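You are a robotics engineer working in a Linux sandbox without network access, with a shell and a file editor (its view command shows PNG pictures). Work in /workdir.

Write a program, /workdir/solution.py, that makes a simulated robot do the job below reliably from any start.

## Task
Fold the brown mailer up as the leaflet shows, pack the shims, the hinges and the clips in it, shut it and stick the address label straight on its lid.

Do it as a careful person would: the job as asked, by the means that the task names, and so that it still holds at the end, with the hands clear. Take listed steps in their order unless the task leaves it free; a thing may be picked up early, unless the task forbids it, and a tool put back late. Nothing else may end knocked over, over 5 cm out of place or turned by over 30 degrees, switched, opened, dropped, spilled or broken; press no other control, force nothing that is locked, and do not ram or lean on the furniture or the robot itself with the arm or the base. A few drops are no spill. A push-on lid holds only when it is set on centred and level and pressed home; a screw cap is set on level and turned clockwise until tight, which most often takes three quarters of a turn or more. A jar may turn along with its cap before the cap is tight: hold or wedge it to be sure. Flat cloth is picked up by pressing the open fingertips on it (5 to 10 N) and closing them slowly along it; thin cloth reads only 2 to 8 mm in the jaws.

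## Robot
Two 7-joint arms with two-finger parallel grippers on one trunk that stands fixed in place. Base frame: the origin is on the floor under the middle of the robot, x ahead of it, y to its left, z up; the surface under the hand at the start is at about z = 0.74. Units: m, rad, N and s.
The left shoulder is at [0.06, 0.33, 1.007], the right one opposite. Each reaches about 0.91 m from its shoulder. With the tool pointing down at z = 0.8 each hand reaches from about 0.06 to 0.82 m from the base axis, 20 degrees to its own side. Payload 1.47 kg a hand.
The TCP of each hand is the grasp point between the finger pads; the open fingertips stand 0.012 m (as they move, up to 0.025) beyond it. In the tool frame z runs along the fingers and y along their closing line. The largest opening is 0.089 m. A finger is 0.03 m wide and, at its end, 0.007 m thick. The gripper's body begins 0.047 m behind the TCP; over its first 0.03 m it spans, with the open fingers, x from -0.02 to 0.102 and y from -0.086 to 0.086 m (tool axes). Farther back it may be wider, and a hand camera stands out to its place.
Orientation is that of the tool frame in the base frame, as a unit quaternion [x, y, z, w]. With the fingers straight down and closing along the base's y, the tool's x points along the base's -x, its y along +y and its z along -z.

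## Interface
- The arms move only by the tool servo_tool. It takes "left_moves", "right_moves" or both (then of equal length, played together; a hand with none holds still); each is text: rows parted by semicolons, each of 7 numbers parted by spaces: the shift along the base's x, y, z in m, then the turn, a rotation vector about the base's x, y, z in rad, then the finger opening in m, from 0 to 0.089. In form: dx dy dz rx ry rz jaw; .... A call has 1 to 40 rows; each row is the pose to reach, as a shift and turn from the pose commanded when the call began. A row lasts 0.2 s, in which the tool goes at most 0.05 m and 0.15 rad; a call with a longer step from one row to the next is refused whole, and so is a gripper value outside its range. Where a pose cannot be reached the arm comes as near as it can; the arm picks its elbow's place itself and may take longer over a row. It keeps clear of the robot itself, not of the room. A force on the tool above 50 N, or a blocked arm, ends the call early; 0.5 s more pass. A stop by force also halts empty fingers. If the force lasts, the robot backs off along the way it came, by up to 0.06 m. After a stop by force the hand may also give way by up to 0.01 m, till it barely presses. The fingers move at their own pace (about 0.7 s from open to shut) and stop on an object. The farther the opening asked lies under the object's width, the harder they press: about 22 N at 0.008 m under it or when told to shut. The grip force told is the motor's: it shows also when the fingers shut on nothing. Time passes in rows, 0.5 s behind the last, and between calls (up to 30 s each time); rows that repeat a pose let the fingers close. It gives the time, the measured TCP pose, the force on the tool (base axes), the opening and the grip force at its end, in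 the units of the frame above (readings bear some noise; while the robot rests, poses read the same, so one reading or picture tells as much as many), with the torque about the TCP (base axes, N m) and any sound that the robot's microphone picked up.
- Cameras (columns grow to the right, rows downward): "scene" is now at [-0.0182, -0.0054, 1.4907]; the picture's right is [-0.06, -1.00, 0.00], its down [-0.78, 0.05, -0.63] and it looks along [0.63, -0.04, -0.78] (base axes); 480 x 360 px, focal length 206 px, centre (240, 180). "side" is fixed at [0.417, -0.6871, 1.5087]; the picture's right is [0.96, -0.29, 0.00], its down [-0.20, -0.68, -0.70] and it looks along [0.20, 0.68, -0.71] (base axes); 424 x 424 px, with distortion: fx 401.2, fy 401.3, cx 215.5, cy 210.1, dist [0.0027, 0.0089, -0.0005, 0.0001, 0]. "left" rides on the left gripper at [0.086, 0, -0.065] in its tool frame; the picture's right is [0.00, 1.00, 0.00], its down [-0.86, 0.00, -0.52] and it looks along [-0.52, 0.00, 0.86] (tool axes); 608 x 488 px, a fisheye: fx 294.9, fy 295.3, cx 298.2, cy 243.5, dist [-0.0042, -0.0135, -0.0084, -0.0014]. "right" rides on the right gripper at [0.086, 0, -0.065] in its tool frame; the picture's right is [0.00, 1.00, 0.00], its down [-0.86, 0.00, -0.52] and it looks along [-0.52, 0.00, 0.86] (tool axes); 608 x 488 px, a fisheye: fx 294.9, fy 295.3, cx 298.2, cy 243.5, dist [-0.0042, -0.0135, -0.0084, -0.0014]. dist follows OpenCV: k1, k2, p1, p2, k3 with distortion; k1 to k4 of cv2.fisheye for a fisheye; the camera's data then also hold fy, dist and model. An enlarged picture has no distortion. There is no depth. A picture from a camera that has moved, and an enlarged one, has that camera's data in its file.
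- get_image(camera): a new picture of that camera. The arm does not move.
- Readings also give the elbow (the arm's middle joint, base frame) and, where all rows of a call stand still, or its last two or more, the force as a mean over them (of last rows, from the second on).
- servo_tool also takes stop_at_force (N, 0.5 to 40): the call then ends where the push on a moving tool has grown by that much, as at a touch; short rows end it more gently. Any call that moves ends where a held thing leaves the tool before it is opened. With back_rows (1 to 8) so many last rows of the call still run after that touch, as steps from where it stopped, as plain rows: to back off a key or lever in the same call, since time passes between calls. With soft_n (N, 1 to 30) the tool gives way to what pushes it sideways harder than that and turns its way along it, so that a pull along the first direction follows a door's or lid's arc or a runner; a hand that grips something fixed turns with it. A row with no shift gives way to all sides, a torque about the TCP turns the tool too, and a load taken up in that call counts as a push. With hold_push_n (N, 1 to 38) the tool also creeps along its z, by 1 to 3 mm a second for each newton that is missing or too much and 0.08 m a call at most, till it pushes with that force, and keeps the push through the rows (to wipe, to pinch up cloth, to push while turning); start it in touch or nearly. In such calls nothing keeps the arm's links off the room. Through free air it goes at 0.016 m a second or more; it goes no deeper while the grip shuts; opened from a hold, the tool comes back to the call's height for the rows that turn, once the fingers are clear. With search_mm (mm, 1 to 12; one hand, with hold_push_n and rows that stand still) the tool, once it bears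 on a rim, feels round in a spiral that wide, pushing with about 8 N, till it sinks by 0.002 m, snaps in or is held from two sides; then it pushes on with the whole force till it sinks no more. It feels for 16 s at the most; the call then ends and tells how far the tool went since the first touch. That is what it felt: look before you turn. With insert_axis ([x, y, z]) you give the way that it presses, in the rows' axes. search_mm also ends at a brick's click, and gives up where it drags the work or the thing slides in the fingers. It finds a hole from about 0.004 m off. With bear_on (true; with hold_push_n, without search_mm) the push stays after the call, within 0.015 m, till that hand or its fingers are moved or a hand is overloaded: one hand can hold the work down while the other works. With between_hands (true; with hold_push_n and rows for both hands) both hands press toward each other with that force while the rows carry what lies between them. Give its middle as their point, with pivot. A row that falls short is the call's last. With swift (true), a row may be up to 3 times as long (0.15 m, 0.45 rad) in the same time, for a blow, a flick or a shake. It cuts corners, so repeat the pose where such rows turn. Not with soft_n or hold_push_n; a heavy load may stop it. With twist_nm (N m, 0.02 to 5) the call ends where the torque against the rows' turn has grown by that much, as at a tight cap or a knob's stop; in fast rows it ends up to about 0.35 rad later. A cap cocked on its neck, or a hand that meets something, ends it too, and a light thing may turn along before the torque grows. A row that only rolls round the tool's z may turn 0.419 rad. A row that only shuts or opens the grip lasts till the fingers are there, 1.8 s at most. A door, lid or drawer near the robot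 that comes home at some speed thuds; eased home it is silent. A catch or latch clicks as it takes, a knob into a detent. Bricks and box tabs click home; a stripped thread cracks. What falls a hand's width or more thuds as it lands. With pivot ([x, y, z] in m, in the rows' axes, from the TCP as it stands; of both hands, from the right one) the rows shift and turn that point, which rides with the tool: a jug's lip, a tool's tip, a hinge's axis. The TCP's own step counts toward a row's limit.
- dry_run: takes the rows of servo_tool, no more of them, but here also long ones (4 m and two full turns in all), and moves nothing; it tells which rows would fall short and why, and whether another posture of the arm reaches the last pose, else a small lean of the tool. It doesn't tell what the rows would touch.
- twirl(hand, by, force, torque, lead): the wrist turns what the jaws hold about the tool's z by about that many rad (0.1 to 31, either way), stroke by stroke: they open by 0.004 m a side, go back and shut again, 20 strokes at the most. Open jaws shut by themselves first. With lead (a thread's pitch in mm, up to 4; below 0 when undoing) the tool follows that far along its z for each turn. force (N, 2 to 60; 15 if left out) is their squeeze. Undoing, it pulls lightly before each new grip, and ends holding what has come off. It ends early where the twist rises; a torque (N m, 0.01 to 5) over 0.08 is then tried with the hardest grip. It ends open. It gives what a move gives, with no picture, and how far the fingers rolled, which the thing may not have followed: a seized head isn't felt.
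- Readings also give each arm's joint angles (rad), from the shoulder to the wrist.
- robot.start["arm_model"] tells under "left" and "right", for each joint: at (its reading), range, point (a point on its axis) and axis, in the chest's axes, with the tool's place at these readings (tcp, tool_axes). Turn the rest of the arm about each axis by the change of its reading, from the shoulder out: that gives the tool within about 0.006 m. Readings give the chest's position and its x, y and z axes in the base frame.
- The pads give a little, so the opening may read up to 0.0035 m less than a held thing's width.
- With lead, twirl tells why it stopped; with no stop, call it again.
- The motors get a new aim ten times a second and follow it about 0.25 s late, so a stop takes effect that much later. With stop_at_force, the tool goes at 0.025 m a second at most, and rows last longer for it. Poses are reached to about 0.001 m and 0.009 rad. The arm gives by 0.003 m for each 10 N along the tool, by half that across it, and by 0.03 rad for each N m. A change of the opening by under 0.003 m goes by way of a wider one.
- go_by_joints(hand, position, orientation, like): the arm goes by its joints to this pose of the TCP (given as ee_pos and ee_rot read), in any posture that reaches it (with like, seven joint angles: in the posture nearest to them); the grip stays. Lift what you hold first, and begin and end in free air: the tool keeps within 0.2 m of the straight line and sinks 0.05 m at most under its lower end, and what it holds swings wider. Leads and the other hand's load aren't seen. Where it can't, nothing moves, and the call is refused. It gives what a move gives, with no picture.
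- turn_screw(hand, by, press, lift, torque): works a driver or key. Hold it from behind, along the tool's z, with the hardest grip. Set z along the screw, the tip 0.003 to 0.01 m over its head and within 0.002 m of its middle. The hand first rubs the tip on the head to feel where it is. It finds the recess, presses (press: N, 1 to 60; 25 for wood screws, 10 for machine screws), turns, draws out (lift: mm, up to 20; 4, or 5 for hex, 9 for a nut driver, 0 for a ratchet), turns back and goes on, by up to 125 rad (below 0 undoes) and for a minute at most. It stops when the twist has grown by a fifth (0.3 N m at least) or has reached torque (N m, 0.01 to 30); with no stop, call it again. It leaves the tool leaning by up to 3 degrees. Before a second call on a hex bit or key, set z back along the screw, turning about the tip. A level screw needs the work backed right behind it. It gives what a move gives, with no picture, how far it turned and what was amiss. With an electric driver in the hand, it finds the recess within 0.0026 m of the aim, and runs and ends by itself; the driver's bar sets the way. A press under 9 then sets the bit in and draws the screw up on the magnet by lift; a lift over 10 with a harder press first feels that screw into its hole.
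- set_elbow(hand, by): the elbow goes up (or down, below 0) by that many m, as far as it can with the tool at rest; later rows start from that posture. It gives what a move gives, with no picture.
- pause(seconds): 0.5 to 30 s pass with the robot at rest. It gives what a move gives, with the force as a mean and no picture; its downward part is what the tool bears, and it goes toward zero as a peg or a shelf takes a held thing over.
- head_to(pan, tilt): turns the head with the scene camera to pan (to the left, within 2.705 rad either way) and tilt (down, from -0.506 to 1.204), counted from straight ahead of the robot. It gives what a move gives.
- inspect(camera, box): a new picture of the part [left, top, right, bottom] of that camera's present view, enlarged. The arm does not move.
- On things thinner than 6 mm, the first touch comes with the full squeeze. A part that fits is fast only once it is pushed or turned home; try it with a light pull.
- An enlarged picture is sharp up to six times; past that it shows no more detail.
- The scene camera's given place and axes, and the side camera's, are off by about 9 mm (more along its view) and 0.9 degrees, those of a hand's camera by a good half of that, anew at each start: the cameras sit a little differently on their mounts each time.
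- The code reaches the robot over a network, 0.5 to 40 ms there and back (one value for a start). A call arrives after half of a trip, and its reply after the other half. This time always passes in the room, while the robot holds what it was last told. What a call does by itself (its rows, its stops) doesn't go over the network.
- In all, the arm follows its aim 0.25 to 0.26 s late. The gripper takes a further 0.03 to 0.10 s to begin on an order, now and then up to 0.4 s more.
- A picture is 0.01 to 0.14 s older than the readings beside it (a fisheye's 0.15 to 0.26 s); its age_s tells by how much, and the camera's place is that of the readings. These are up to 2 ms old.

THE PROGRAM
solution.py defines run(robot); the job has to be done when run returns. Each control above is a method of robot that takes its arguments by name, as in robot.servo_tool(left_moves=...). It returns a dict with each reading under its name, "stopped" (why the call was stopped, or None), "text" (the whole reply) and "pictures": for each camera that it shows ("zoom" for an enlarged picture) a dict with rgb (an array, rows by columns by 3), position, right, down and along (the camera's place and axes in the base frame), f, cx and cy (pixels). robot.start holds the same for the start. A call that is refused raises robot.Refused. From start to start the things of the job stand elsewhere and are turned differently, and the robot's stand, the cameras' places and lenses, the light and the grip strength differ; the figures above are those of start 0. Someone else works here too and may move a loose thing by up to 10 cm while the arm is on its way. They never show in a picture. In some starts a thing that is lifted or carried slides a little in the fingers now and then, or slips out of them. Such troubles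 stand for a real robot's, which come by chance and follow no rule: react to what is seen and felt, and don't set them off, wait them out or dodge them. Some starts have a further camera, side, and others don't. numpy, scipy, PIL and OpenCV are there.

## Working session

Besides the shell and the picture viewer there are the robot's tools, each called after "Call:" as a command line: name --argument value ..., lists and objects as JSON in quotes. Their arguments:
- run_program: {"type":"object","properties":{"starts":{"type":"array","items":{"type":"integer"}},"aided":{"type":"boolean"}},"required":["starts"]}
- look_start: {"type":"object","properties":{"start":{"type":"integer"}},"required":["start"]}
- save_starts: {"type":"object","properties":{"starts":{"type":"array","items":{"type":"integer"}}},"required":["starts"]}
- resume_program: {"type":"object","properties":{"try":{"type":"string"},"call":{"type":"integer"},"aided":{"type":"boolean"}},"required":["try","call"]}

Start 0 reads:
clock: 0.0
left_ee_pos: [0.454, 0.1935, 0.9761]
left_ee_rot: [0.0, 1.0, 0.0, 0.0]
left_ft_force: [0.2, 1.0, -0.3]
left_moment: [0.02, -0.03, 0.0]
left_gripper_width: 0.0888
left_gripper_force: 0.2
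left_joint angles: [0.599, -0.185, -0.25, 2.208, -0.051, 1.114, -2.766]
left_elbow: [0.0625, 0.3436, 1.3037]
right_ee_pos: [0.4387, -0.1476, 1.0216]
right_ee_rot: [0.0, 1.0, 0.0, 0.0]
right_ft_force: [-0.2, -0.8, -0.9]
right_moment: [0.0, -0.01, -0.03]
right_gripper_width: 0.0887
right_gripper_force: 0.1
right_joint angles: [1.454, -0.328, -0.887, 2.084, -0.264, 1.279, -2.47]
right_elbow: [0.0925, -0.3977, 1.2952]
chest position: [0.0001, -0.0, 1.0069]
chest axes: [[1.0, 0.0004, 0.0], [-0.0004, 1.0, 0.0], [0.0, 0.0, 1.0]]
head pan, tilt: [-0.065, 0.892]
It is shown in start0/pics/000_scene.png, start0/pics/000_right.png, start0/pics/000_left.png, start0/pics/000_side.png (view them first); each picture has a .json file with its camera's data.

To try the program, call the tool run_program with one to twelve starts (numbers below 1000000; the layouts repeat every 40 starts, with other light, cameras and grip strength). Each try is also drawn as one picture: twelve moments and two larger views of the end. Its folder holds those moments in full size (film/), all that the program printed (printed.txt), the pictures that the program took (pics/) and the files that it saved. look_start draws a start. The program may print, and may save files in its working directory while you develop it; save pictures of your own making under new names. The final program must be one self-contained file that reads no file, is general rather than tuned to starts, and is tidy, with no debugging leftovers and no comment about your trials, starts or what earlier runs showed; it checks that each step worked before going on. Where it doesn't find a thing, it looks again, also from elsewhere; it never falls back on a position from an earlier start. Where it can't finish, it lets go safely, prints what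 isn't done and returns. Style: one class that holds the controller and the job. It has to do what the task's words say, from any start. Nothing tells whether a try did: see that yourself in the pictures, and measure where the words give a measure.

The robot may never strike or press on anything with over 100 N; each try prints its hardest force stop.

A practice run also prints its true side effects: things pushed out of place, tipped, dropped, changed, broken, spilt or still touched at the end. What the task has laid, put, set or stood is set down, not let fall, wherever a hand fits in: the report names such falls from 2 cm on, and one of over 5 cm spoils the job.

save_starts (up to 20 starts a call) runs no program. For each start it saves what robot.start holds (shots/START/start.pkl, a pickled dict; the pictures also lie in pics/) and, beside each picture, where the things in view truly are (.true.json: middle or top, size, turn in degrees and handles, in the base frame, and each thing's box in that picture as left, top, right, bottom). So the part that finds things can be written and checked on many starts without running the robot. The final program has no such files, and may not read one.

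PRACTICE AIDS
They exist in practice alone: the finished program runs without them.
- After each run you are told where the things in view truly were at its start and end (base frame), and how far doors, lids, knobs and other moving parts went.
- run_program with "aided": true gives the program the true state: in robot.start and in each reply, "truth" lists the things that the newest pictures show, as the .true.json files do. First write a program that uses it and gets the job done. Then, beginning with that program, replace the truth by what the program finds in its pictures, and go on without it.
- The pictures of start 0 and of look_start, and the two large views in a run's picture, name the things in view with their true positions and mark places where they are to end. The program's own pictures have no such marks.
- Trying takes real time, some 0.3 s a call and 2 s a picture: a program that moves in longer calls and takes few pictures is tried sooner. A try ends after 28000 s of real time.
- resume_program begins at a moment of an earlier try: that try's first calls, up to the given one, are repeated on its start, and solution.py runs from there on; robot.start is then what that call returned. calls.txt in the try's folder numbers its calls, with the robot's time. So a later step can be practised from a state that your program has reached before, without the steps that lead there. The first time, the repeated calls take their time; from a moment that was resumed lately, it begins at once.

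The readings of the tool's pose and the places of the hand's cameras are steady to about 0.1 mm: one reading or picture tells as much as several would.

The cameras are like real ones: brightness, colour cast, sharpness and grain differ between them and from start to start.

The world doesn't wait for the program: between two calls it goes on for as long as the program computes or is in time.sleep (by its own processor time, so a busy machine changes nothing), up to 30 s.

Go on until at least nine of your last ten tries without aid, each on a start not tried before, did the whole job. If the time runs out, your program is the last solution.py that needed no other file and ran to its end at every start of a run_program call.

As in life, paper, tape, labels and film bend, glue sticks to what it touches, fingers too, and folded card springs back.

```bash
cd /workdir; ls -laR . | head -60; cat start0/pics/*.json; nproc; free -g; python3 --version; pip list 2>/dev/null
```

```text
.:
total 16
drwxr-xr-x  4 agent agent 4096 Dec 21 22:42 .
drwxr-xr-x 22 root  root  4096 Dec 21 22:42 ..
drwxr-xr-x  2 agent agent 4096 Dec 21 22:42 pics
drwxr-xr-x  3 agent agent 4096 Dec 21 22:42 start0

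./pics:
total 8
drwxr-xr-x 2 agent agent 4096 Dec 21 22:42 .
drwxr-xr-x 4 agent agent 4096 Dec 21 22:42 ..

./start0:
total 12
drwxr-xr-x 3 agent agent 4096 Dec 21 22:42 .
drwxr-xr-x 4 agent agent 4096 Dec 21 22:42 ..
drwxr-xr-x 2 agent agent 4096 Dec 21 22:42 pics

./start0/pics:
total 1232
drwxr-xr-x 2 agent agent   4096 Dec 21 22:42 .
drwxr-xr-x 3 agent agent   4096 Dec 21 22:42 ..
-rw-r--r-- 1 agent agent    276 Jan  1  1970 000_left.json
-rw-r--r-- 1 agent agent 376000 Jan  1  1970 000_left.png
-rw-r--r-- 1 agent agent    277 Jan  1  1970 000_right.json
-rw-r--r-- 1 agent agent 362138 Jan  1  1970 000_right.png
-rw-r--r-- 1 agent agent    200 Jan  1  1970 000_scene.json
-rw-r--r-- 1 agent agent 237745 Jan  1  1970 000_scene.png
-rw-r--r-- 1 agent agent    274 Jan  1  1970 000_side.json
-rw-r--r-- 1 agent agent 252970 Jan  1  1970 000_side.png
{"position": [0.3671, 0.1936, 1.0418], "right": [-0.0015, 1.0, -0.0014], "down": [0.8564, 0.0019, 0.5164], "along": [0.5164, -0.0004, -0.8564], "f": 294.9, "cx": 298.2, "cy": 243.5, "fy": 295.3, "dist": [-0.0042, -0.0135, -0.0084, -0.0014], "model": "fisheye", "age_s": 0.255}{"position": [0.3522, -0.1471, 1.0855], "right": [-0.0015, 1.0, -0.0012], "down": [0.8562, 0.0019, 0.5167], "along": [0.5167, -0.0002, -0.8562], "f": 294.9, "cx": 298.2, "cy": 243.5, "fy": 295.3, "dist": [-0.0042, -0.0135, -0.0084, -0.0014], "model": "fisheye", "age_s": 0.175}{"position": [-0.0182, -0.0054, 1.4907], "right": [-0.0636, -0.998, 0.0], "down": [-0.7768, 0.0495, -0.6279], "along": [0.6266, -0.0399, -0.7783], "f": 206.5, "cx": 240.0, "cy": 180.0, "age_s": 0.037}{"position": [0.417, -0.6871, 1.5087], "right": [0.958, -0.2868, 0.0], "down": [-0.2035, -0.6797, -0.7046], "along": [0.2021, 0.675, -0.7096], "f": 401.2, "cx": 215.5, "cy": 210.1, "fy": 401.3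, "dist": [0.0027, 0.0089, -0.0005, 0.0001, 0], "model": "radial", "age_s": 0.042}2
               total        used        free      shared  buff/cache   available
Mem:               3           0           3           0           0           3
Swap:              0           0           0
Python 3.13.15
```

View /workdir/start0/pics/000_scene.png

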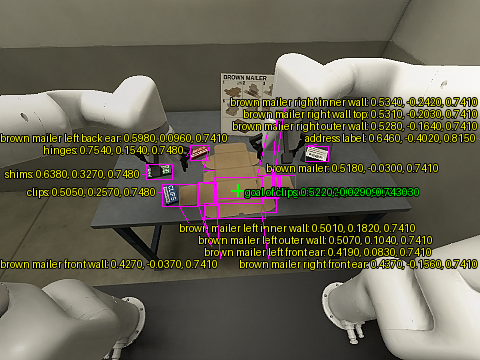

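View /workdir/start0/pics/000_right.png

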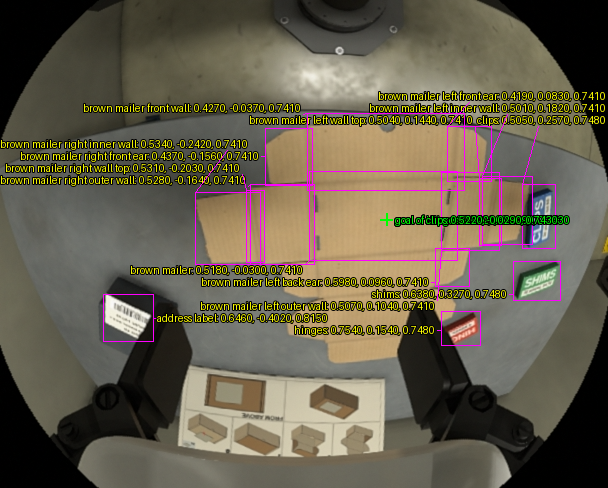

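View /workdir/start0/pics/000_left.png

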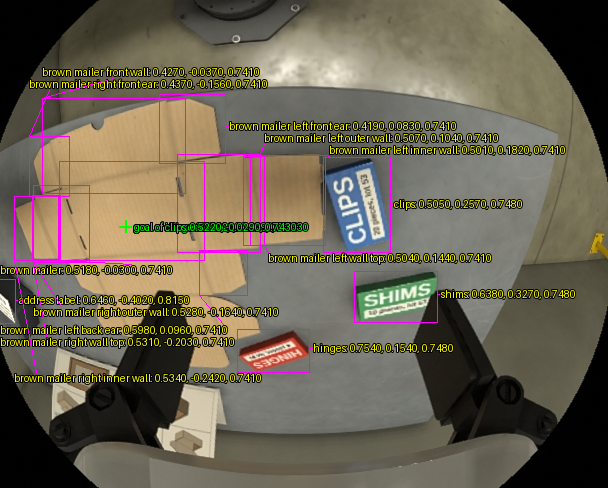

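View /workdir/start0/pics/000_side.png

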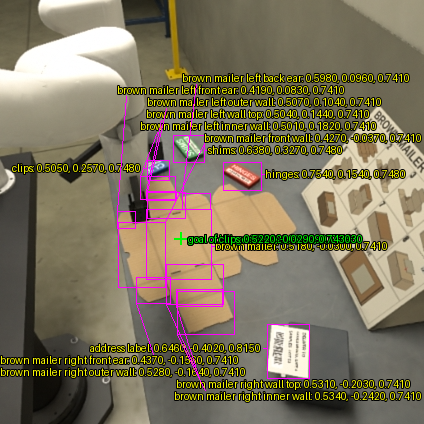

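Call:
save_starts --starts '[0,1,2,3,4,5,6,7,8,9,10,11,12,13,14,15,16,17,18,19]'

```text
shots/0: start.pkl, pics/000_scene.true.json, pics/000_right.true.json, pics/000_left.true.json, pics/000_side.true.json
shots/1: start.pkl, pics/000_scene.true.json, pics/000_right.true.json, pics/000_left.true.json, pics/000_side.true.json
shots/2: start.pkl, pics/000_scene.true.json, pics/000_right.true.json, pics/000_left.true.json, pics/000_side.true.json
shots/3: start.pkl, pics/000_scene.true.json, pics/000_right.true.json, pics/000_left.true.json, pics/000_side.true.json
shots/4: start.pkl, pics/000_scene.true.json, pics/000_right.true.json, pics/000_left.true.json, pics/000_side.true.json
shots/5: start.pkl, pics/000_scene.true.json, pics/000_right.true.json, pics/000_left.true.json, pics/000_side.true.json
shots/6: start.pkl, pics/000_scene.true.json, pics/000_right.true.json, pics/000_left.true.json, pics/000_side.true.json
shots/7: start.pkl, pics/000_scene.true.json, pics/000_right.true.json, pics/000_left.true.json, pics/000_side.true.json
shots/8: start.pkl, pics/000_scene.true.json, pics/000_right.true.json, pics/000_left.true.json, pics/000_side.true.json
shots/9: start.pkl, pics/000_scene.true.json, pics/000_right.true.json, pics/000_left.true.json, pics/000_side.true.json
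shots/10: start.pkl, pics/000_scene.true.json, pics/000_right.true.json, pics/000_left.true.json, pics/000_side.true.json
shots/11: start.pkl, pics/000_scene.true.json, pics/000_right.true.json, pics/000_left.true.json, pics/000_side.true.json
shots/12: start.pkl, pics/000_scene.true.json, pics/000_right.true.json, pics/000_left.true.json, pics/000_side.true.json
shots/13: start.pkl, pics/000_scene.true.json, pics/000_right.true.json, pics/000_left.true.json, pics/000_side.true.json
shots/14: start.pkl, pics/000_scene.true.json, pics/000_right.true.json, pics/000_left.true.json, pics/000_side.true.json
shots/15: start.pkl, pics/000_scene.true.json, pics/000_right.true.json, pics/000_left.true.json, pics/000_side.true.json
shots/16: start.pkl, pics/000_scene.true.json, pics/000_right.true.json, pics/000_left.true.json, pics/000_side.true.json
shots/17: start.pkl, pics/000_scene.true.json, pics/000_right.true.json, pics/000_left.true.json, pics/000_side.true.json
shots/18: start.pkl, pics/000_scene.true.json, pics/000_right.true.json, pics/000_left.true.json, pics/000_side.true.json
shots/19: start.pkl, pics/000_scene.true.json, pics/000_right.true.json, pics/000_left.true.json, pics/000_side.true.json
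```

```bash
cd /workdir; ls -R shots | head -40; cat shots/0/pics/*scene.true.json; python3 -c "
import numpy, scipy, cv2, PIL; print(numpy.__version__, scipy.__version__, cv2.__version__, PIL.__version__)"; python3 -c "import matplotlib" ; python3 -c "import mujoco"
```

```text
shots:
0
1
10
11
12
13
14
15
16
17
18
19
2
3
4
5
6
7
8
9

shots/0:
pics
start.pkl

shots/0/pics:
000_left.json
000_left.png
000_left.true.json
000_right.json
000_right.png
000_right.true.json
000_scene.json
000_scene.png
000_scene.true.json
000_side.json
000_side.png
000_side.true.json

{"time_s": 0.0, "things": [{"name": "brown mailer", "centre": [0.518, -0.03, 0.741], "size": [0.196, 0.111, 0.003], "yaw": -86.0, "tilt": 0, "foot_top_z": [0.74, 0.743], "box": [214, 177, 262, 203]}, {"name": "shims", "centre": [0.638, 0.327, 0.748], "size": [0.11, 0.054, 0.016], "yaw": 102.0, "tilt": 0, "foot_top_z": [0.74, 0.756], "box": [146, 164, 172, 179]}, {"name": "brown mailer inside", "top": [0.522, -0.029, 0.743], "size": [0.152, 0.084], "yaw": -86.0}, {"name": "hinges", "centre": [0.754, 0.154, 0.748], "size": [0.1, 0.05, 0.016], "yaw": -61.0, "tilt": 0, "foot_top_z": [0.74, 0.756], "box": [190, 145, 209, 160]}, {"name": "clips", "centre": [0.505, 0.257, 0.748], "size": [0.095, 0.052, 0.016], "yaw": -161.0, "tilt": 0, "foot_top_z": [0.74, 0.756], "box": [162, 184, 179, 206]}, {"name": "address label", "centre": [0.646, -0.402, 0.815], "size": [0.09, 0.07, 0.0], "yaw": -117.0, "tilt": 0, "foot_top_z": [0.815, 0.816], "box": [305, 146, 328, 161]}, {"name": "brown mailer left inner wall", "centre": [0.501, 0.182, 0.741], "handles": [[0.499, 0.21, 0.741]], "moves": "turns", "axis": [1.0, 0.08, 0.0], "pivot": [0.504, 0.147, 0.741], "now": 0.0, "shut_open": [90.0, 0.0], "box": [179, 184, 197, 206]}, {"name":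 "brown mailer left wall top", "centre": [0.504, 0.144, 0.741], "moves": "turns", "axis": [1.0, 0.08, 0.0], "pivot": [0.505, 0.14, 0.741], "now": 0.0, "shut_open": [90.0, 0.0]}, {"name": "brown mailer left outer wall", "centre": [0.507, 0.104, 0.741], "moves": "turns", "axis": [1.0, 0.08, 0.0], "pivot": [0.51, 0.068, 0.741], "now": -0.0, "shut_open": [90.0, 0.0], "box": [198, 182, 216, 205]}, {"name": "brown mailer left front ear", "centre": [0.419, 0.083, 0.741], "handles": [[0.421, 0.102, 0.741]], "moves": "turns", "axis": [1.0, 0.08, 0.0], "pivot": [0.419, 0.058, 0.741], "now": -0.0, "shut_open": [90.0, 0.0], "box": [204, 203, 218, 218]}, {"name": "brown mailer right front ear", "centre": [0.437, -0.156, 0.741], "handles": [[0.443, -0.174, 0.741]], "moves": "turns", "axis": [-1.0, -0.08, 0.0], "pivot": [0.433, -0.132, 0.741], "now": -0.0, "shut_open": [90.0, 0.0], "box": [261, 197, 276, 212]}, {"name": "brown mailer left back ear", "centre": [0.598, 0.096, 0.741], "handles": [[0.593, 0.115, 0.741]], "moves": "turns", "axis": [1.0, 0.08, 0.0], "pivot": [0.603, 0.072, 0.741], "now": 0.0, "shut_open": [90.0, 0.0], "box": [203, 170, 215, 183]}, {"name": "brown mailer right outer wall", "centre": [0.528, -0.164, 0.741], "moves": "turns", "axis": [-1.0, -0.08, 0.0], "pivot": [0.525, -0.128, 0.741], "now": -0.0, "shut_open": [90.0, 0.0], "box": [257, 175, 278, 198]}, {"name": "brown mailer right wall top", "centre": [0.531, -0.203, 0.741], "moves": "turns", "axis": [-1.0, -0.08, 0.0], "pivot": [0.531, -0.2, 0.741], "now": 0.0, "shut_open": [90.0, 0.0], "box": [272, 176, 280, 195]}, {"name": "brown mailer front wall", "centre": [0.427, -0.037, 0.741], "moves": "turns", "axis": [-0.08, 1.0, 0.0], "pivot": [0.463, -0.034, 0.741], "now": 0.0, "shut_open": [90.0, 0.0], "box": [217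, 198, 265, 218]}, {"name": "brown mailer right inner wall", "centre": [0.534, -0.242, 0.741], "handles": [[0.536, -0.269, 0.741]], "moves": "turns", "axis": [-1.0, -0.08, 0.0], "pivot": [0.532, -0.206, 0.741], "now": 0.0, "shut_open": [90.0, 0.0], "box": [274, 175, 295, 195]}]}2.3.5 1.16.1 4.12.0 12.3.0Traceback (most recent call last):
  File "<string>", line 1, in <module>
    import matplotlib
ModuleNotFoundError: No module named 'matplotlib'
```

Call:
save_starts --starts '[20,21,22,23,24,25,26,27,28,29,30,31,32,33,34,35,36,37,38,39]'

```text
shots/20: start.pkl, pics/000_scene.true.json, pics/000_right.true.json, pics/000_left.true.json, pics/000_side.true.json
shots/21: start.pkl, pics/000_scene.true.json, pics/000_right.true.json, pics/000_left.true.json, pics/000_side.true.json
shots/22: start.pkl, pics/000_scene.true.json, pics/000_right.true.json, pics/000_left.true.json, pics/000_side.true.json
shots/23: start.pkl, pics/000_scene.true.json, pics/000_right.true.json, pics/000_left.true.json, pics/000_side.true.json
shots/24: start.pkl, pics/000_scene.true.json, pics/000_right.true.json, pics/000_left.true.json, pics/000_side.true.json
shots/25: start.pkl, pics/000_scene.true.json, pics/000_right.true.json, pics/000_left.true.json, pics/000_side.true.json
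shots/26: start.pkl, pics/000_scene.true.json, pics/000_right.true.json, pics/000_left.true.json, pics/000_side.true.json
shots/27: start.pkl, pics/000_scene.true.json, pics/000_right.true.json, pics/000_left.true.json, pics/000_side.true.json
shots/28: start.pkl, pics/000_scene.true.json, pics/000_right.true.json, pics/000_left.true.json, pics/000_side.true.json
shots/29: start.pkl, pics/000_scene.true.json, pics/000_right.true.json, pics/000_left.true.json, pics/000_side.true.json
shots/30: start.pkl, pics/000_scene.true.json, pics/000_right.true.json, pics/000_left.true.json, pics/000_side.true.json
shots/31: start.pkl, pics/000_scene.true.json, pics/000_right.true.json, pics/000_left.true.json, pics/000_side.true.json
shots/32: start.pkl, pics/000_scene.true.json, pics/000_right.true.json, pics/000_left.true.json, pics/000_side.true.json
shots/33: start.pkl, pics/000_scene.true.json, pics/000_right.true.json, pics/000_left.true.json, pics/000_side.true.json
shots/34: start.pkl, pics/000_scene.true.json, pics/000_right.true.json, pics/000_left.true.json, pics/000_side.true.json
shots/35: start.pkl, pics/000_scene.true.json, pics/000_right.true.json, pics/000_left.true.json, pics/000_side.true.json
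shots/36: start.pkl, pics/000_scene.true.json, pics/000_right.true.json, pics/000_left.true.json, pics/000_side.true.json
shots/37: start.pkl, pics/000_scene.true.json, pics/000_right.true.json, pics/000_left.true.json, pics/000_side.true.json
shots/38: start.pkl, pics/000_scene.true.json, pics/000_right.true.json, pics/000_left.true.json, pics/000_side.true.json
shots/39: start.pkl, pics/000_scene.true.json, pics/000_right.true.json, pics/000_left.true.json, pics/000_side.true.json
```

```bash
cd /workdir; cat > /tmp/a.py <<'E'
import json,glob,pickle
for s in range(40):
    T={}
    for f in sorted(glob.glob(f'shots/{s}/pics/*.true.json')):
        for t in json.load(open(f))['things']:
            T[t['name']]=t
    if s==0:
        for t in T.values(): print(t)
    print(s, len(glob.glob(f'shots/{s}/pics/*.png')))
    for n,t in T.items():
        if 'moves' not in t: print('    ',n,t.get('centre',t.get('top')),t.get('size'),t.get('yaw'))
d=pickle.load(open('shots/0/start.pkl','rb'))
for k,v in d.items():
    if k!='pictures': print(k,v)
E
python3 /tmp/a.py
```

```text
{'name': 'brown mailer', 'centre': [0.518, -0.03, 0.741], 'size': [0.196, 0.111, 0.003], 'yaw': -86.0, 'tilt': 0, 'foot_top_z': [0.74, 0.743], 'box': [146, 209, 211, 279]}
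{'name': 'shims', 'centre': [0.638, 0.327, 0.748], 'size': [0.11, 0.054, 0.016], 'yaw': 102.0, 'tilt': 0, 'foot_top_z': [0.74, 0.756], 'box': [173, 135, 204, 162]}
{'name': 'brown mailer inside', 'top': [0.522, -0.029, 0.743], 'size': [0.152, 0.084], 'yaw': -86.0}
{'name': 'hinges', 'centre': [0.754, 0.154, 0.748], 'size': [0.1, 0.05, 0.016], 'yaw': -61.0, 'tilt': 0, 'foot_top_z': [0.74, 0.756], 'box': [223, 162, 261, 190]}
{'name': 'clips', 'centre': [0.505, 0.257, 0.748], 'size': [0.095, 0.052, 0.016], 'yaw': -161.0, 'tilt': 0, 'foot_top_z': [0.74, 0.756], 'box': [147, 160, 169, 180]}
{'name': 'address label', 'centre': [0.646, -0.402, 0.815], 'size': [0.09, 0.07, 0.0], 'yaw': -117.0, 'tilt': 0, 'foot_top_z': [0.815, 0.816], 'box': [267, 324, 309, 378]}
{'name': 'brown mailer left inner wall', 'centre': [0.501, 0.182, 0.741], 'handles': [[0.499, 0.21, 0.741]], 'moves': 'turns', 'axis': [1.0, 0.08, 0.0], 'pivot': [0.504, 0.147, 0.741], 'now': 0.0, 'shut_open': [90.0, 0.0], 'box': [140, 176, 175, 199]}
{'name': 'brown mailer left wall top', 'centre': [0.504, 0.144, 0.741], 'moves': 'turns', 'axis': [1.0, 0.08, 0.0], 'pivot': [0.505, 0.14, 0.741], 'now': 0.0, 'shut_open': [90.0, 0.0], 'box': [146, 191, 176, 200]}
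{'name': 'brown mailer left outer wall', 'centre': [0.507, 0.104, 0.741], 'moves': 'turns', 'axis': [1.0, 0.08, 0.0], 'pivot': [0.51, 0.068, 0.741], 'now': -0.0, 'shut_open': [90.0, 0.0], 'box': [147, 192, 185, 218]}
{'name': 'brown mailer left front ear', 'centre': [0.419, 0.083, 0.741], 'handles': [[0.421, 0.102, 0.741]], 'moves': 'turns', 'axis': [1.0, 0.08, 0.0], 'pivot': [0.419, 0.058, 0.741], 'now': -0.0, 'shut_open': [90.0, 0.0], 'box': [117, 211, 135, 228]}
{'name': 'brown mailer right front ear', 'centre': [0.437, -0.156, 0.741], 'handles': [[0.443, -0.174, 0.741]], 'moves': 'turns', 'axis': [-1.0, -0.08, 0.0], 'pivot': [0.433, -0.132, 0.741], 'now': -0.0, 'shut_open': [90.0, 0.0], 'box': [136, 277, 170, 303]}
{'name': 'brown mailer left back ear', 'centre': [0.598, 0.096, 0.741], 'handles': [[0.593, 0.115, 0.741]], 'moves': 'turns', 'axis': [1.0, 0.08, 0.0], 'pivot': [0.603, 0.072, 0.741], 'now': 0.0, 'shut_open': [90.0, 0.0], 'box': [182, 193, 210, 209]}
{'name': 'brown mailer right outer wall', 'centre': [0.528, -0.164, 0.741], 'moves': 'turns', 'axis': [-1.0, -0.08, 0.0], 'pivot': [0.525, -0.128, 0.741], 'now': -0.0, 'shut_open': [90.0, 0.0], 'box': [166, 264, 223, 304]}
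{'name': 'brown mailer right wall top', 'centre': [0.531, -0.203, 0.741], 'moves': 'turns', 'axis': [-1.0, -0.08, 0.0], 'pivot': [0.531, -0.2, 0.741], 'now': 0.0, 'shut_open': [90.0, 0.0], 'box': [176, 289, 222, 306]}
{'name': 'brown mailer front wall', 'centre': [0.427, -0.037, 0.741], 'moves': 'turns', 'axis': [-0.08, 1.0, 0.0], 'pivot': [0.463, -0.034, 0.741], 'now': 0.0, 'shut_open': [90.0, 0.0], 'box': [118, 222, 165, 287]}
{'name': 'brown mailer right inner wall', 'centre': [0.534, -0.242, 0.741], 'handles': [[0.536, -0.269, 0.741]], 'moves': 'turns', 'axis': [-1.0, -0.08, 0.0], 'pivot': [0.532, -0.206, 0.741], 'now': 0.0, 'shut_open': [90.0, 0.0], 'box': [177, 291, 234, 334]}
0 4
     brown mailer [0.518, -0.03, 0.741] [0.196, 0.111, 0.003] -86.0
     shims [0.638, 0.327, 0.748] [0.11, 0.054, 0.016] 102.0
     brown mailer inside [0.522, -0.029, 0.743] [0.152, 0.084] -86.0
     hinges [0.754, 0.154, 0.748] [0.1, 0.05, 0.016] -61.0
     clips [0.505, 0.257, 0.748] [0.095, 0.052, 0.016] -161.0
     address label [0.646, -0.402, 0.815] [0.09, 0.07, 0.0] -117.0
1 4
     brown mailer [0.441, -0.175, 0.741] [0.196, 0.111, 0.003] -66.0
     shims [0.425, 0.213, 0.748] [0.11, 0.054, 0.016] -40.0
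     brown mailer inside [0.445, -0.173, 0.743] [0.152, 0.084] -66.0
     hinges [0.705, 0.104, 0.748] [0.1, 0.05, 0.016] -58.0
     clips [0.588, 0.237, 0.748] [0.095, 0.052, 0.016] -14.0
     address label [0.498, -0.496, 0.815] [0.09, 0.07, 0.0] -91.0
2 4
     brown mailer [0.502, 0.004, 0.741] [0.196, 0.111, 0.003] -99.0
     shims [0.434, 0.283, 0.748] [0.11, 0.054, 0.016] 84.0
     brown mailer inside [0.506, 0.003, 0.743] [0.152, 0.084] -99.0
     hinges [0.641, 0.218, 0.748] [0.1, 0.05, 0.016] -131.0
     clips [0.654, 0.333, 0.748] [0.095, 0.052, 0.016] 174.0
     address label [0.549, -0.426, 0.815] [0.09, 0.07, 0.0] -71.0
3 4
     brown mailer [0.559, 0.029, 0.741] [0.196, 0.111, 0.003] -80.0
     shims [0.611, 0.321, 0.748] [0.11, 0.054, 0.016] -8.0
     brown mailer inside [0.563, 0.03, 0.743] [0.152, 0.084] -80.0
     hinges [0.791, 0.336, 0.748] [0.1, 0.05, 0.016] -179.0
     clips [0.714, 0.448, 0.748] [0.095, 0.052, 0.016] -28.0
     address label [0.493, -0.356, 0.815] [0.09, 0.07, 0.0] -121.0
4 4
     brown mailer [0.555, -0.03, 0.741] [0.196, 0.111, 0.003] -60.0
     shims [0.818, 0.312, 0.748] [0.11, 0.054, 0.016] -10.0
     brown mailer inside [0.559, -0.028, 0.743] [0.152, 0.084] -60.0
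     hinges [0.503, 0.256, 0.748] [0.1, 0.05, 0.016] 14.0
     clips [0.699, 0.327, 0.748] [0.095, 0.052, 0.016] 106.0
     address label [0.69, -0.441, 0.815] [0.09, 0.07, 0.0] -97.0
5 4
     brown mailer [0.462, -0.04, 0.741] [0.196, 0.111, 0.003] -90.0
     shims [0.462, 0.384, 0.748] [0.11, 0.054, 0.016] 4.0
     brown mailer inside [0.466, -0.04, 0.743] [0.152, 0.084] -90.0
     hinges [0.659, 0.213, 0.748] [0.1, 0.05, 0.016] -133.0
     clips [0.629, 0.334, 0.748] [0.095, 0.052, 0.016] -154.0
     address label [0.569, -0.427, 0.815] [0.09, 0.07, 0.0] -93.0
6 4
     brown mailer [0.554, -0.075, 0.741] [0.196, 0.111, 0.003] -103.0
     shims [0.497, 0.394, 0.748] [0.11, 0.054, 0.016] -39.0
     brown mailer inside [0.558, -0.076, 0.743] [0.152, 0.084] -103.0
     hinges [0.767, 0.313, 0.748] [0.1, 0.05, 0.016] 130.0
     clips [0.534, 0.286, 0.748] [0.095, 0.052, 0.016] -175.0
     address label [0.624, -0.383, 0.815] [0.09, 0.07, 0.0] -55.0
7 4
     brown mailer [0.465, 0.026, 0.741] [0.196, 0.111, 0.003] -74.0
     shims [0.402, 0.338, 0.748] [0.11, 0.054, 0.016] 99.0
     brown mailer inside [0.469, 0.027, 0.743] [0.152, 0.084] -74.0
     hinges [0.651, 0.27, 0.748] [0.1, 0.05, 0.016] -13.0
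     clips [0.507, 0.476, 0.748] [0.095, 0.052, 0.016] 147.0
     address label [0.441, -0.369, 0.815] [0.09, 0.07, 0.0] -125.0
8 4
     brown mailer [0.492, -0.065, 0.741] [0.196, 0.111, 0.003] -65.0
     shims [0.452, 0.265, 0.748] [0.11, 0.054, 0.016] -97.0
     brown mailer inside [0.496, -0.064, 0.743] [0.152, 0.084] -65.0
     hinges [0.697, 0.167, 0.748] [0.1, 0.05, 0.016] -179.0
     clips [0.615, 0.34, 0.748] [0.095, 0.052, 0.016] -85.0
     address label [0.475, -0.381, 0.815] [0.09, 0.07, 0.0] -125.0
9 4
     brown mailer [0.52, -0.072, 0.741] [0.196, 0.111, 0.003] -85.0
     shims [0.451, 0.306, 0.748] [0.11, 0.054, 0.016] -119.0
     brown mailer inside [0.524, -0.072, 0.743] [0.152, 0.084] -85.0
     hinges [0.624, 0.168, 0.748] [0.1, 0.05, 0.016] 75.0
     clips [0.644, 0.313, 0.748] [0.095, 0.052, 0.016] 78.0
     address label [0.488, -0.428, 0.815] [0.09, 0.07, 0.0] -65.0
     label feeder [0.532, -0.408, 0.777] [0.12, 0.118, 0.075] -65.0
10 4
     brown mailer [0.524, -0.039, 0.741] [0.196, 0.111, 0.003] -94.0
     shims [0.746, 0.29, 0.748] [0.11, 0.054, 0.016] -176.0
     brown mailer inside [0.528, -0.04, 0.743] [0.152, 0.084] -94.0
     hinges [0.728, 0.181, 0.748] [0.1, 0.05, 0.016] 8.0
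     clips [0.586, 0.325, 0.748] [0.095, 0.052, 0.016] 40.0
     address label [0.673, -0.361, 0.815] [0.09, 0.07, 0.0] -105.0
11 4
     brown mailer [0.56, 0.043, 0.741] [0.196, 0.111, 0.003] -86.0
     shims [0.487, 0.42, 0.748] [0.11, 0.054, 0.016] -107.0
     brown mailer inside [0.564, 0.043, 0.743] [0.152, 0.084] -86.0
     hinges [0.665, 0.33, 0.748] [0.1, 0.05, 0.016] 14.0
     clips [0.623, 0.425, 0.748] [0.095, 0.052, 0.016] 6.0
     address label [0.627, -0.329, 0.815] [0.09, 0.07, 0.0] -89.0
12 4
     brown mailer [0.557, -0.055, 0.741] [0.196, 0.111, 0.003] -177.0
     shims [0.524, 0.346, 0.748] [0.11, 0.054, 0.016] -174.0
     brown mailer inside [0.557, -0.059, 0.743] [0.152, 0.084] -177.0
     hinges [0.6, 0.251, 0.748] [0.1, 0.05, 0.016] 27.0
     clips [0.443, 0.169, 0.748] [0.095, 0.052, 0.016] -5.0
     address label [0.374, -0.389, 0.815] [0.09, 0.07, 0.0] -89.0
     label feeder [0.422, -0.388, 0.777] [0.12, 0.118, 0.075] -89.0
13 4
     brown mailer [0.459, -0.137, 0.741] [0.196, 0.111, 0.003] -117.0
     shims [0.424, 0.265, 0.748] [0.11, 0.054, 0.016] 26.0
     brown mailer inside [0.462, -0.139, 0.743] [0.152, 0.084] -117.0
     hinges [0.657, 0.103, 0.748] [0.1, 0.05, 0.016] -30.0
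     clips [0.62, 0.246, 0.748] [0.095, 0.052, 0.016] -165.0
     address label [0.392, -0.488, 0.815] [0.09, 0.07, 0.0] -98.0
14 4
     brown mailer [0.478, -0.045, 0.741] [0.196, 0.111, 0.003] -93.0
     shims [0.501, 0.381, 0.748] [0.11, 0.054, 0.016] -60.0
     brown mailer inside [0.482, -0.045, 0.743] [0.152, 0.084] -93.0
     hinges [0.719, 0.188, 0.748] [0.1, 0.05, 0.016] 131.0
     clips [0.596, 0.261, 0.748] [0.095, 0.052, 0.016] 164.0
     address label [0.431, -0.406, 0.815] [0.09, 0.07, 0.0] -88.0
15 4
     brown mailer [0.483, -0.174, 0.741] [0.196, 0.111, 0.003] -58.0
     shims [0.453, 0.198, 0.748] [0.11, 0.054, 0.016] 85.0
     brown mailer inside [0.487, -0.172, 0.743] [0.152, 0.084] -58.0
     hinges [0.665, 0.102, 0.748] [0.1, 0.05, 0.016] 106.0
     clips [0.597, 0.253, 0.748] [0.095, 0.052, 0.016] -178.0
     address label [0.381, -0.502, 0.815] [0.09, 0.07, 0.0] -82.0
16 4
     brown mailer [0.54, -0.094, 0.741] [0.196, 0.111, 0.003] 85.0
     shims [0.422, 0.166, 0.748] [0.11, 0.054, 0.016] 140.0
     brown mailer inside [0.536, -0.093, 0.743] [0.152, 0.084] 85.0
     hinges [0.727, 0.239, 0.748] [0.1, 0.05, 0.016] -55.0
     clips [0.635, 0.365, 0.748] [0.095, 0.052, 0.016] 61.0
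     address label [0.445, -0.421, 0.815] [0.09, 0.07, 0.0] -89.0
17 4
     brown mailer [0.572, 0.043, 0.741] [0.196, 0.111, 0.003] -93.0
     shims [0.584, 0.37, 0.748] [0.11, 0.054, 0.016] -163.0
     brown mailer inside [0.576, 0.043, 0.743] [0.152, 0.084] -93.0
     hinges [0.718, 0.308, 0.748] [0.1, 0.05, 0.016] 107.0
     clips [0.794, 0.444, 0.748] [0.095, 0.052, 0.016] 155.0
     address label [0.516, -0.319, 0.815] [0.09, 0.07, 0.0] -89.0
     label feeder [0.564, -0.319, 0.777] [0.12, 0.118, 0.075] -89.0
18 4
     brown mailer [0.423, 0.008, 0.741] [0.196, 0.111, 0.003] -90.0
     shims [0.444, 0.41, 0.748] [0.11, 0.054, 0.016] -65.0
     brown mailer inside [0.427, 0.008, 0.743] [0.152, 0.084] -90.0
     hinges [0.704, 0.233, 0.748] [0.1, 0.05, 0.016] 51.0
     clips [0.583, 0.41, 0.748] [0.095, 0.052, 0.016] -8.0
     address label [0.473, -0.404, 0.815] [0.09, 0.07, 0.0] -70.0
19 4
     brown mailer [0.471, -0.008, 0.741] [0.196, 0.111, 0.003] -90.0
     shims [0.579, 0.34, 0.748] [0.11, 0.054, 0.016] 70.0
     brown mailer inside [0.475, -0.008, 0.743] [0.152, 0.084] -90.0
     hinges [0.742, 0.163, 0.748] [0.1, 0.05, 0.016] 141.0
     clips [0.712, 0.313, 0.748] [0.095, 0.052, 0.016] 168.0
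     address label [0.628, -0.415, 0.815] [0.09, 0.07, 0.0] -99.0
20 4
     brown mailer [0.506, -0.119, 0.741] [0.196, 0.111, 0.003] -85.0
     shims [0.475, 0.315, 0.748] [0.11, 0.054, 0.016] 165.0
     brown mailer inside [0.51, -0.119, 0.743] [0.152, 0.084] -85.0
     hinges [0.391, 0.177, 0.748] [0.1, 0.05, 0.016] 113.0
     clips [0.668, 0.223, 0.748] [0.095, 0.052, 0.016] -160.0
     address label [0.451, -0.438, 0.815] [0.09, 0.07, 0.0] -119.0
21 4
     brown mailer [0.524, -0.014, 0.741] [0.196, 0.111, 0.003] -117.0
     shims [0.477, 0.333, 0.748] [0.11, 0.054, 0.016] 115.0
     brown mailer inside [0.528, -0.016, 0.743] [0.152, 0.084] -117.0
     hinges [0.61, 0.357, 0.748] [0.1, 0.05, 0.016] -1.0
     clips [0.393, 0.216, 0.748] [0.095, 0.052, 0.016] -3.0
     address label [0.549, -0.431, 0.815] [0.09, 0.07, 0.0] -59.0
22 4
     brown mailer [0.667, -0.091, 0.741] [0.196, 0.111, 0.003] 94.0
     shims [0.551, 0.437, 0.748] [0.11, 0.054, 0.016] 92.0
     brown mailer inside [0.663, -0.091, 0.743] [0.152, 0.084] 94.0
     hinges [0.56, 0.284, 0.748] [0.1, 0.05, 0.016] 164.0
     clips [0.492, 0.157, 0.748] [0.095, 0.052, 0.016] 42.0
     address label [0.481, -0.375, 0.815] [0.09, 0.07, 0.0] -110.0
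     label feeder [0.526, -0.391, 0.777] [0.12, 0.118, 0.075] -110.0
23 4
     brown mailer [0.429, 0.035, 0.741] [0.196, 0.111, 0.003] -90.0
     shims [0.511, 0.351, 0.748] [0.11, 0.054, 0.016] 167.0
     brown mailer inside [0.433, 0.035, 0.743] [0.152, 0.084] -90.0
     hinges [0.698, 0.302, 0.748] [0.1, 0.05, 0.016] -134.0
     clips [0.517, 0.516, 0.748] [0.095, 0.052, 0.016] 129.0
     address label [0.499, -0.362, 0.815] [0.09, 0.07, 0.0] -84.0
24 4
     brown mailer [0.579, -0.105, 0.741] [0.196, 0.111, 0.003] -57.0
     shims [0.505, 0.238, 0.748] [0.11, 0.054, 0.016] 135.0
     brown mailer inside [0.583, -0.103, 0.743] [0.152, 0.084] -57.0
     hinges [0.598, 0.386, 0.748] [0.1, 0.05, 0.016] -114.0
     clips [0.722, 0.357, 0.748] [0.095, 0.052, 0.016] -172.0
     address label [0.523, -0.455, 0.815] [0.09, 0.07, 0.0] -87.0
25 4
     brown mailer [0.469, -0.057, 0.741] [0.196, 0.111, 0.003] -103.0
     shims [0.429, 0.242, 0.748] [0.11, 0.054, 0.016] -148.0
     brown mailer inside [0.473, -0.058, 0.743] [0.152, 0.084] -103.0
     hinges [0.653, 0.129, 0.748] [0.1, 0.05, 0.016] 76.0
     clips [0.605, 0.303, 0.748] [0.095, 0.052, 0.016] 81.0
     address label [0.581, -0.38, 0.815] [0.09, 0.07, 0.0] -107.0
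     label feeder [0.627, -0.394, 0.777] [0.12, 0.118, 0.075] -107.0
26 4
     brown mailer [0.551, -0.129, 0.741] [0.196, 0.111, 0.003] -121.0
     shims [0.598, 0.326, 0.748] [0.11, 0.054, 0.016] -4.0
     brown mailer inside [0.555, -0.131, 0.743] [0.152, 0.084] -121.0
     hinges [0.746, 0.217, 0.748] [0.1, 0.05, 0.016] 49.0
     clips [0.636, 0.211, 0.748] [0.095, 0.052, 0.016] -103.0
     address label [0.494, -0.514, 0.815] [0.09, 0.07, 0.0] -53.0
     label feeder [0.532, -0.485, 0.777] [0.12, 0.118, 0.075] -53.0
27 4
     brown mailer [0.466, -0.085, 0.741] [0.196, 0.111, 0.003] -62.0
     shims [0.379, 0.271, 0.748] [0.11, 0.054, 0.016] -113.0
     brown mailer inside [0.469, -0.083, 0.743] [0.152, 0.084] -62.0
     hinges [0.497, 0.292, 0.748] [0.1, 0.05, 0.016] 39.0
     clips [0.706, 0.235, 0.748] [0.095, 0.052, 0.016] 133.0
     address label [0.426, -0.426, 0.815] [0.09, 0.07, 0.0] -115.0
28 4
     brown mailer [0.542, 0.037, 0.741] [0.196, 0.111, 0.003] -64.0
     shims [0.672, 0.441, 0.748] [0.11, 0.054, 0.016] 62.0
     brown mailer inside [0.545, 0.039, 0.743] [0.152, 0.084] -64.0
     hinges [0.681, 0.318, 0.748] [0.1, 0.05, 0.016] -178.0
     clips [0.45, 0.326, 0.748] [0.095, 0.052, 0.016] -125.0
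     address label [0.527, -0.366, 0.815] [0.09, 0.07, 0.0] -89.0
29 4
     brown mailer [0.442, -0.034, 0.741] [0.196, 0.111, 0.003] -101.0
     shims [0.419, 0.238, 0.748] [0.11, 0.054, 0.016] 65.0
     brown mailer inside [0.446, -0.035, 0.743] [0.152, 0.084] -101.0
     hinges [0.698, 0.329, 0.748] [0.1, 0.05, 0.016] 118.0
     clips [0.468, 0.387, 0.748] [0.095, 0.052, 0.016] 31.0
     address label [0.426, -0.371, 0.815] [0.09, 0.07, 0.0] -121.0
30 4
     brown mailer [0.504, 0.07, 0.741] [0.196, 0.111, 0.003] -114.0
     shims [0.442, 0.437, 0.748] [0.11, 0.054, 0.016] 84.0
     brown mailer inside [0.508, 0.069, 0.743] [0.152, 0.084] -114.0
     hinges [0.698, 0.267, 0.748] [0.1, 0.05, 0.016] -72.0
     clips [0.603, 0.381, 0.748] [0.095, 0.052, 0.016] -88.0
     address label [0.591, -0.35, 0.815] [0.09, 0.07, 0.0] -67.0
31 4
     brown mailer [0.504, 0.055, 0.741] [0.196, 0.111, 0.003] -89.0
     shims [0.717, 0.381, 0.748] [0.11, 0.054, 0.016] 3.0
     brown mailer inside [0.508, 0.055, 0.743] [0.152, 0.084] -89.0
     hinges [0.722, 0.263, 0.748] [0.1, 0.05, 0.016] -23.0
     clips [0.521, 0.446, 0.748] [0.095, 0.052, 0.016] -92.0
     address label [0.675, -0.265, 0.815] [0.09, 0.07, 0.0] -98.0
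32 4
     brown mailer [0.468, -0.067, 0.741] [0.196, 0.111, 0.003] -120.0
     shims [0.497, 0.413, 0.748] [0.11, 0.054, 0.016] 146.0
     brown mailer inside [0.472, -0.069, 0.743] [0.152, 0.084] -120.0
     hinges [0.69, 0.194, 0.748] [0.1, 0.05, 0.016] 112.0
     clips [0.618, 0.301, 0.748] [0.095, 0.052, 0.016] -173.0
     address label [0.543, -0.395, 0.815] [0.09, 0.07, 0.0] -73.0
33 4
     brown mailer [0.598, -0.147, 0.741] [0.196, 0.111, 0.003] -31.0
     shims [0.686, 0.364, 0.748] [0.11, 0.054, 0.016] -122.0
     brown mailer inside [0.6, -0.144, 0.743] [0.152, 0.084] -31.0
     hinges [0.539, 0.182, 0.748] [0.1, 0.05, 0.016] 92.0
     clips [0.637, 0.195, 0.748] [0.095, 0.052, 0.016] -22.0
     address label [0.534, -0.422, 0.815] [0.09, 0.07, 0.0] -95.0
     label feeder [0.581, -0.427, 0.777] [0.12, 0.118, 0.075] -95.0
34 4
     brown mailer [0.472, 0.008, 0.741] [0.196, 0.111, 0.003] -87.0
     shims [0.44, 0.359, 0.748] [0.11, 0.054, 0.016] -11.0
     brown mailer inside [0.476, 0.009, 0.743] [0.152, 0.084] -87.0
     hinges [0.766, 0.353, 0.748] [0.1, 0.05, 0.016] 0.0
     clips [0.625, 0.336, 0.748] [0.095, 0.052, 0.016] -27.0
     address label [0.536, -0.357, 0.815] [0.09, 0.07, 0.0] -79.0
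35 4
     brown mailer [0.453, -0.132, 0.741] [0.196, 0.111, 0.003] -108.0
     shims [0.509, 0.185, 0.748] [0.11, 0.054, 0.016] 56.0
     brown mailer inside [0.457, -0.133, 0.743] [0.152, 0.084] -108.0
     hinges [0.761, 0.027, 0.748] [0.1, 0.05, 0.016] -170.0
     clips [0.627, 0.085, 0.748] [0.095, 0.052, 0.016] 72.0
     address label [0.554, -0.652, 0.815] [0.09, 0.07, 0.0] -96.0
36 4
     brown mailer [0.441, 0.02, 0.741] [0.196, 0.111, 0.003] -103.0
     shims [0.489, 0.313, 0.748] [0.11, 0.054, 0.016] -7.0
     brown mailer inside [0.445, 0.019, 0.743] [0.152, 0.084] -103.0
     hinges [0.722, 0.201, 0.748] [0.1, 0.05, 0.016] -65.0
     clips [0.654, 0.324, 0.748] [0.095, 0.052, 0.016] -158.0
     address label [0.592, -0.443, 0.815] [0.09, 0.07, 0.0] -118.0
37 4
     brown mailer [0.639, -0.15, 0.741] [0.196, 0.111, 0.003] 111.0
     shims [0.577, 0.176, 0.748] [0.11, 0.054, 0.016] 180.0
     brown mailer inside [0.635, -0.151, 0.743] [0.152, 0.084] 111.0
     hinges [0.831, 0.102, 0.748] [0.1, 0.05, 0.016] 123.0
     clips [0.7, 0.248, 0.748] [0.095, 0.052, 0.016] -95.0
     address label [0.505, -0.478, 0.815] [0.09, 0.07, 0.0] -93.0
38 4
     brown mailer [0.526, -0.04, 0.741] [0.196, 0.111, 0.003] -42.0
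     shims [0.52, 0.429, 0.748] [0.11, 0.054, 0.016] -48.0
     brown mailer inside [0.529, -0.037, 0.743] [0.152, 0.084] -42.0
     hinges [0.808, 0.238, 0.748] [0.1, 0.05, 0.016] 78.0
     clips [0.707, 0.327, 0.748] [0.095, 0.052, 0.016] -107.0
     address label [0.501, -0.403, 0.815] [0.09, 0.07, 0.0] -89.0
39 4
     brown mailer [0.501, -0.113, 0.741] [0.196, 0.111, 0.003] -60.0
     shims [0.502, 0.351, 0.748] [0.11, 0.054, 0.016] 96.0
     brown mailer inside [0.505, -0.111, 0.743] [0.152, 0.084] -60.0
     hinges [0.663, 0.347, 0.748] [0.1, 0.05, 0.016] 161.0
     clips [0.566, 0.189, 0.748] [0.095, 0.052, 0.016] -101.0
     address label [0.442, -0.398, 0.815] [0.09, 0.07, 0.0] -60.0
     label feeder [0.483, -0.374, 0.777] [0.12, 0.118, 0.075] -60.0
stopped None
text clock: 0.0
left_ee_pos: [0.454, 0.1935, 0.9761]
left_ee_rot: [0.0, 1.0, 0.0, 0.0]
left_ft_force: [0.2, 1.0, -0.3]
left_moment: [0.02, -0.03, 0.0]
left_gripper_width: 0.0888
left_gripper_force: 0.2
left_joint angles: [0.599, -0.185, -0.25, 2.208, -0.051, 1.114, -2.766]
left_elbow: [0.0625, 0.3436, 1.3037]
right_ee_pos: [0.4387, -0.1476, 1.0216]
right_ee_rot: [0.0, 1.0, 0.0, 0.0]
right_ft_force: [-0.2, -0.8, -0.9]
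right_moment: [0.0, -0.01, -0.03]
right_gripper_width: 0.0887
right_gripper_force: 0.1
right_joint angles: [1.454, -0.328, -0.887, 2.084, -0.264, 1.279, -2.47]
right_elbow: [0.0925, -0.3977, 1.2952]
chest position: [0.0001, -0.0, 1.0069]
chest axes: [[1.0, 0.0004, 0.0], [-0.0004, 1.0, 0.0], [0.0, 0.0, 1.0]]
head pan, tilt: [-0.065, 0.892]
clock 0.0
left_ee_pos [0.454, 0.1935, 0.9761]
left_ee_rot [0.0, 1.0, 0.0, 0.0]
left_ft_force [0.2, 1.0, -0.3]
left_moment [0.02, -0.03, 0.0]
left_gripper_width 0.0888
left_gripper_force 0.2
left_joint angles [0.599, -0.185, -0.25, 2.208, -0.051, 1.114, -2.766]
left_elbow [0.0625, 0.3436, 1.3037]
right_ee_pos [0.4387, -0.1476, 1.0216]
right_ee_rot [0.0, 1.0, 0.0, 0.0]
right_ft_force [-0.2, -0.8, -0.9]
right_moment [0.0, -0.01, -0.03]
right_gripper_width 0.0887
right_gripper_force 0.1
right_joint angles [1.454, -0.328, -0.887, 2.084, -0.264, 1.279, -2.47]
right_elbow [0.0925, -0.3977, 1.2952]
chest position [0.0001, -0.0, 1.0069]
chest axes [[1.0, 0.0004, 0.0], [-0.0004, 1.0, 0.0], [0.0, 0.0, 1.0]]
head pan, tilt [-0.065, 0.892]
arm_model {'left': {'at': [0.59952, -0.18466, -0.25028, 2.20697, -0.05061, 1.11422, -2.76565], 'range': [[-3.05433, 3.05433], [-2.02458, 2.05949], [-3.05433, 3.05433], [-0.05236, 3.15905], [-3.05433, 3.05433], [-1.65806, 3.10669], [-3.05433, 3.05433]], 'point': [[0.06, 0.33, 0.0], [0.06, 0.33, 0.0], [0.0156, 0.3604, 0.288], [0.0642, 0.3429, 0.2974], [0.3834, 0.2212, 0.2158], [0.3834, 0.2212, 0.2158], [0.4541, 0.1934, 0.1188]], 'axis': [[0.0, 0.0, -1.0], [0.5642, 0.8256, 0.0], [0.1516, -0.1036, -0.983], [0.3456, 0.9373, -0.0455], [-0.8349, 0.3292, 0.441], [0.3668, 0.9303, 0.0], [0.0001, 0.0, 1.0]], 'slides': [False, False, False, False, False, False, False], 'tcp': [0.454, 0.1934, -0.031], 'tool_axes': [[-1.0, -0.0004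, 0.0001], [-0.0004, 1.0, 0.0], [-0.0001, 0.0, -1.0]]}, 'right': {'at': [1.45438, -0.32725, -0.8861, 2.08357, -0.26302, 1.27915, -2.46947], 'range': [[-3.05433, 3.05433], [-2.02458, 2.05949], [-3.05433, 3.05433], [-0.05236, 3.15905], [-3.05433, 3.05433], [-1.65806, 3.10669], [-3.05433, 3.05433]], 'point': [[0.06, -0.33, 0.0], [0.06, -0.33, 0.0], [0.0491, -0.4236, 0.2774], [0.0931, -0.3971, 0.2881], [0.3791, -0.1951, 0.2614], [0.3791, -0.1951, 0.2614], [0.4386, -0.1477, 0.1644]], 'axis': [[0.0, 0.0, 1.0], [-0.9932, 0.1162, 0.0], [-0.0373, -0.3193, 0.9469], [-0.543, 0.8019, 0.249], [0.7493, 0.5966, -0.2874], [-0.6229, 0.7823, 0.0], [0.0, 0.0001, -1.0]], 'slides': [False, False, False, False, False, False, False], 'tcp': [0.4386, -0.1477, 0.0146], 'tool_axes': [[-1.0, -0.0004, 0.0], [-0.0004, 1.0, 0.0001], [0.0, 0.0001, -1.0]]}}
```

```bash
cd /workdir; mkdir -p tmp; cat > /tmp/a.py <<'E'
from PIL import Image
import sys
for k,ss in enumerate([range(0,12),range(12,24),range(24,40)]):
    ss=list(ss)
    W=Image.new('RGB',(4*480,((len(ss)+3)//4)*300))
    for i,s in enumerate(ss):
        im=Image.open(f'shots/{s}/pics/000_scene.png').crop((80,50,400,250)).resize((480,300),Image.LANCZOS)
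        W.paste(im,((i%4)*480,(i//4)*300))
    W.save(f'tmp/ov{k}.png')
E
python3 /tmp/a.py
cat > solution.py <<'E'
import numpy as np
def run(robot):
    print(robot.start['truth'] if 'truth' in robot.start else None)
    r=robot.inspect(camera='scene',box=[205,60,305,135]); print(r['text'])
    r=robot.inspect(camera='right',box=[160,350,400,480]); print(r['text'])
    r=robot.inspect(camera='side',box=[290,130,424,340]); print(r['text'])
    r=robot.inspect(camera='side',box=[250,300,370,400]); print(r['text'])
    r=robot.inspect(camera='right',box=[180,100,400,300]); print(r['text'])
    r=robot.inspect(camera='right',box=[340,100,560,300]); print(r['text'])
    r=robot.inspect(camera='right',box=[260,230,480,400]); print(r['text'])
    r=robot.servo_tool(right_moves='0 0 0.02 0 0 0 0.089'); print(r['text']); print(r.keys(), r['pictures'].keys())
E
```

```text
(no output)
```

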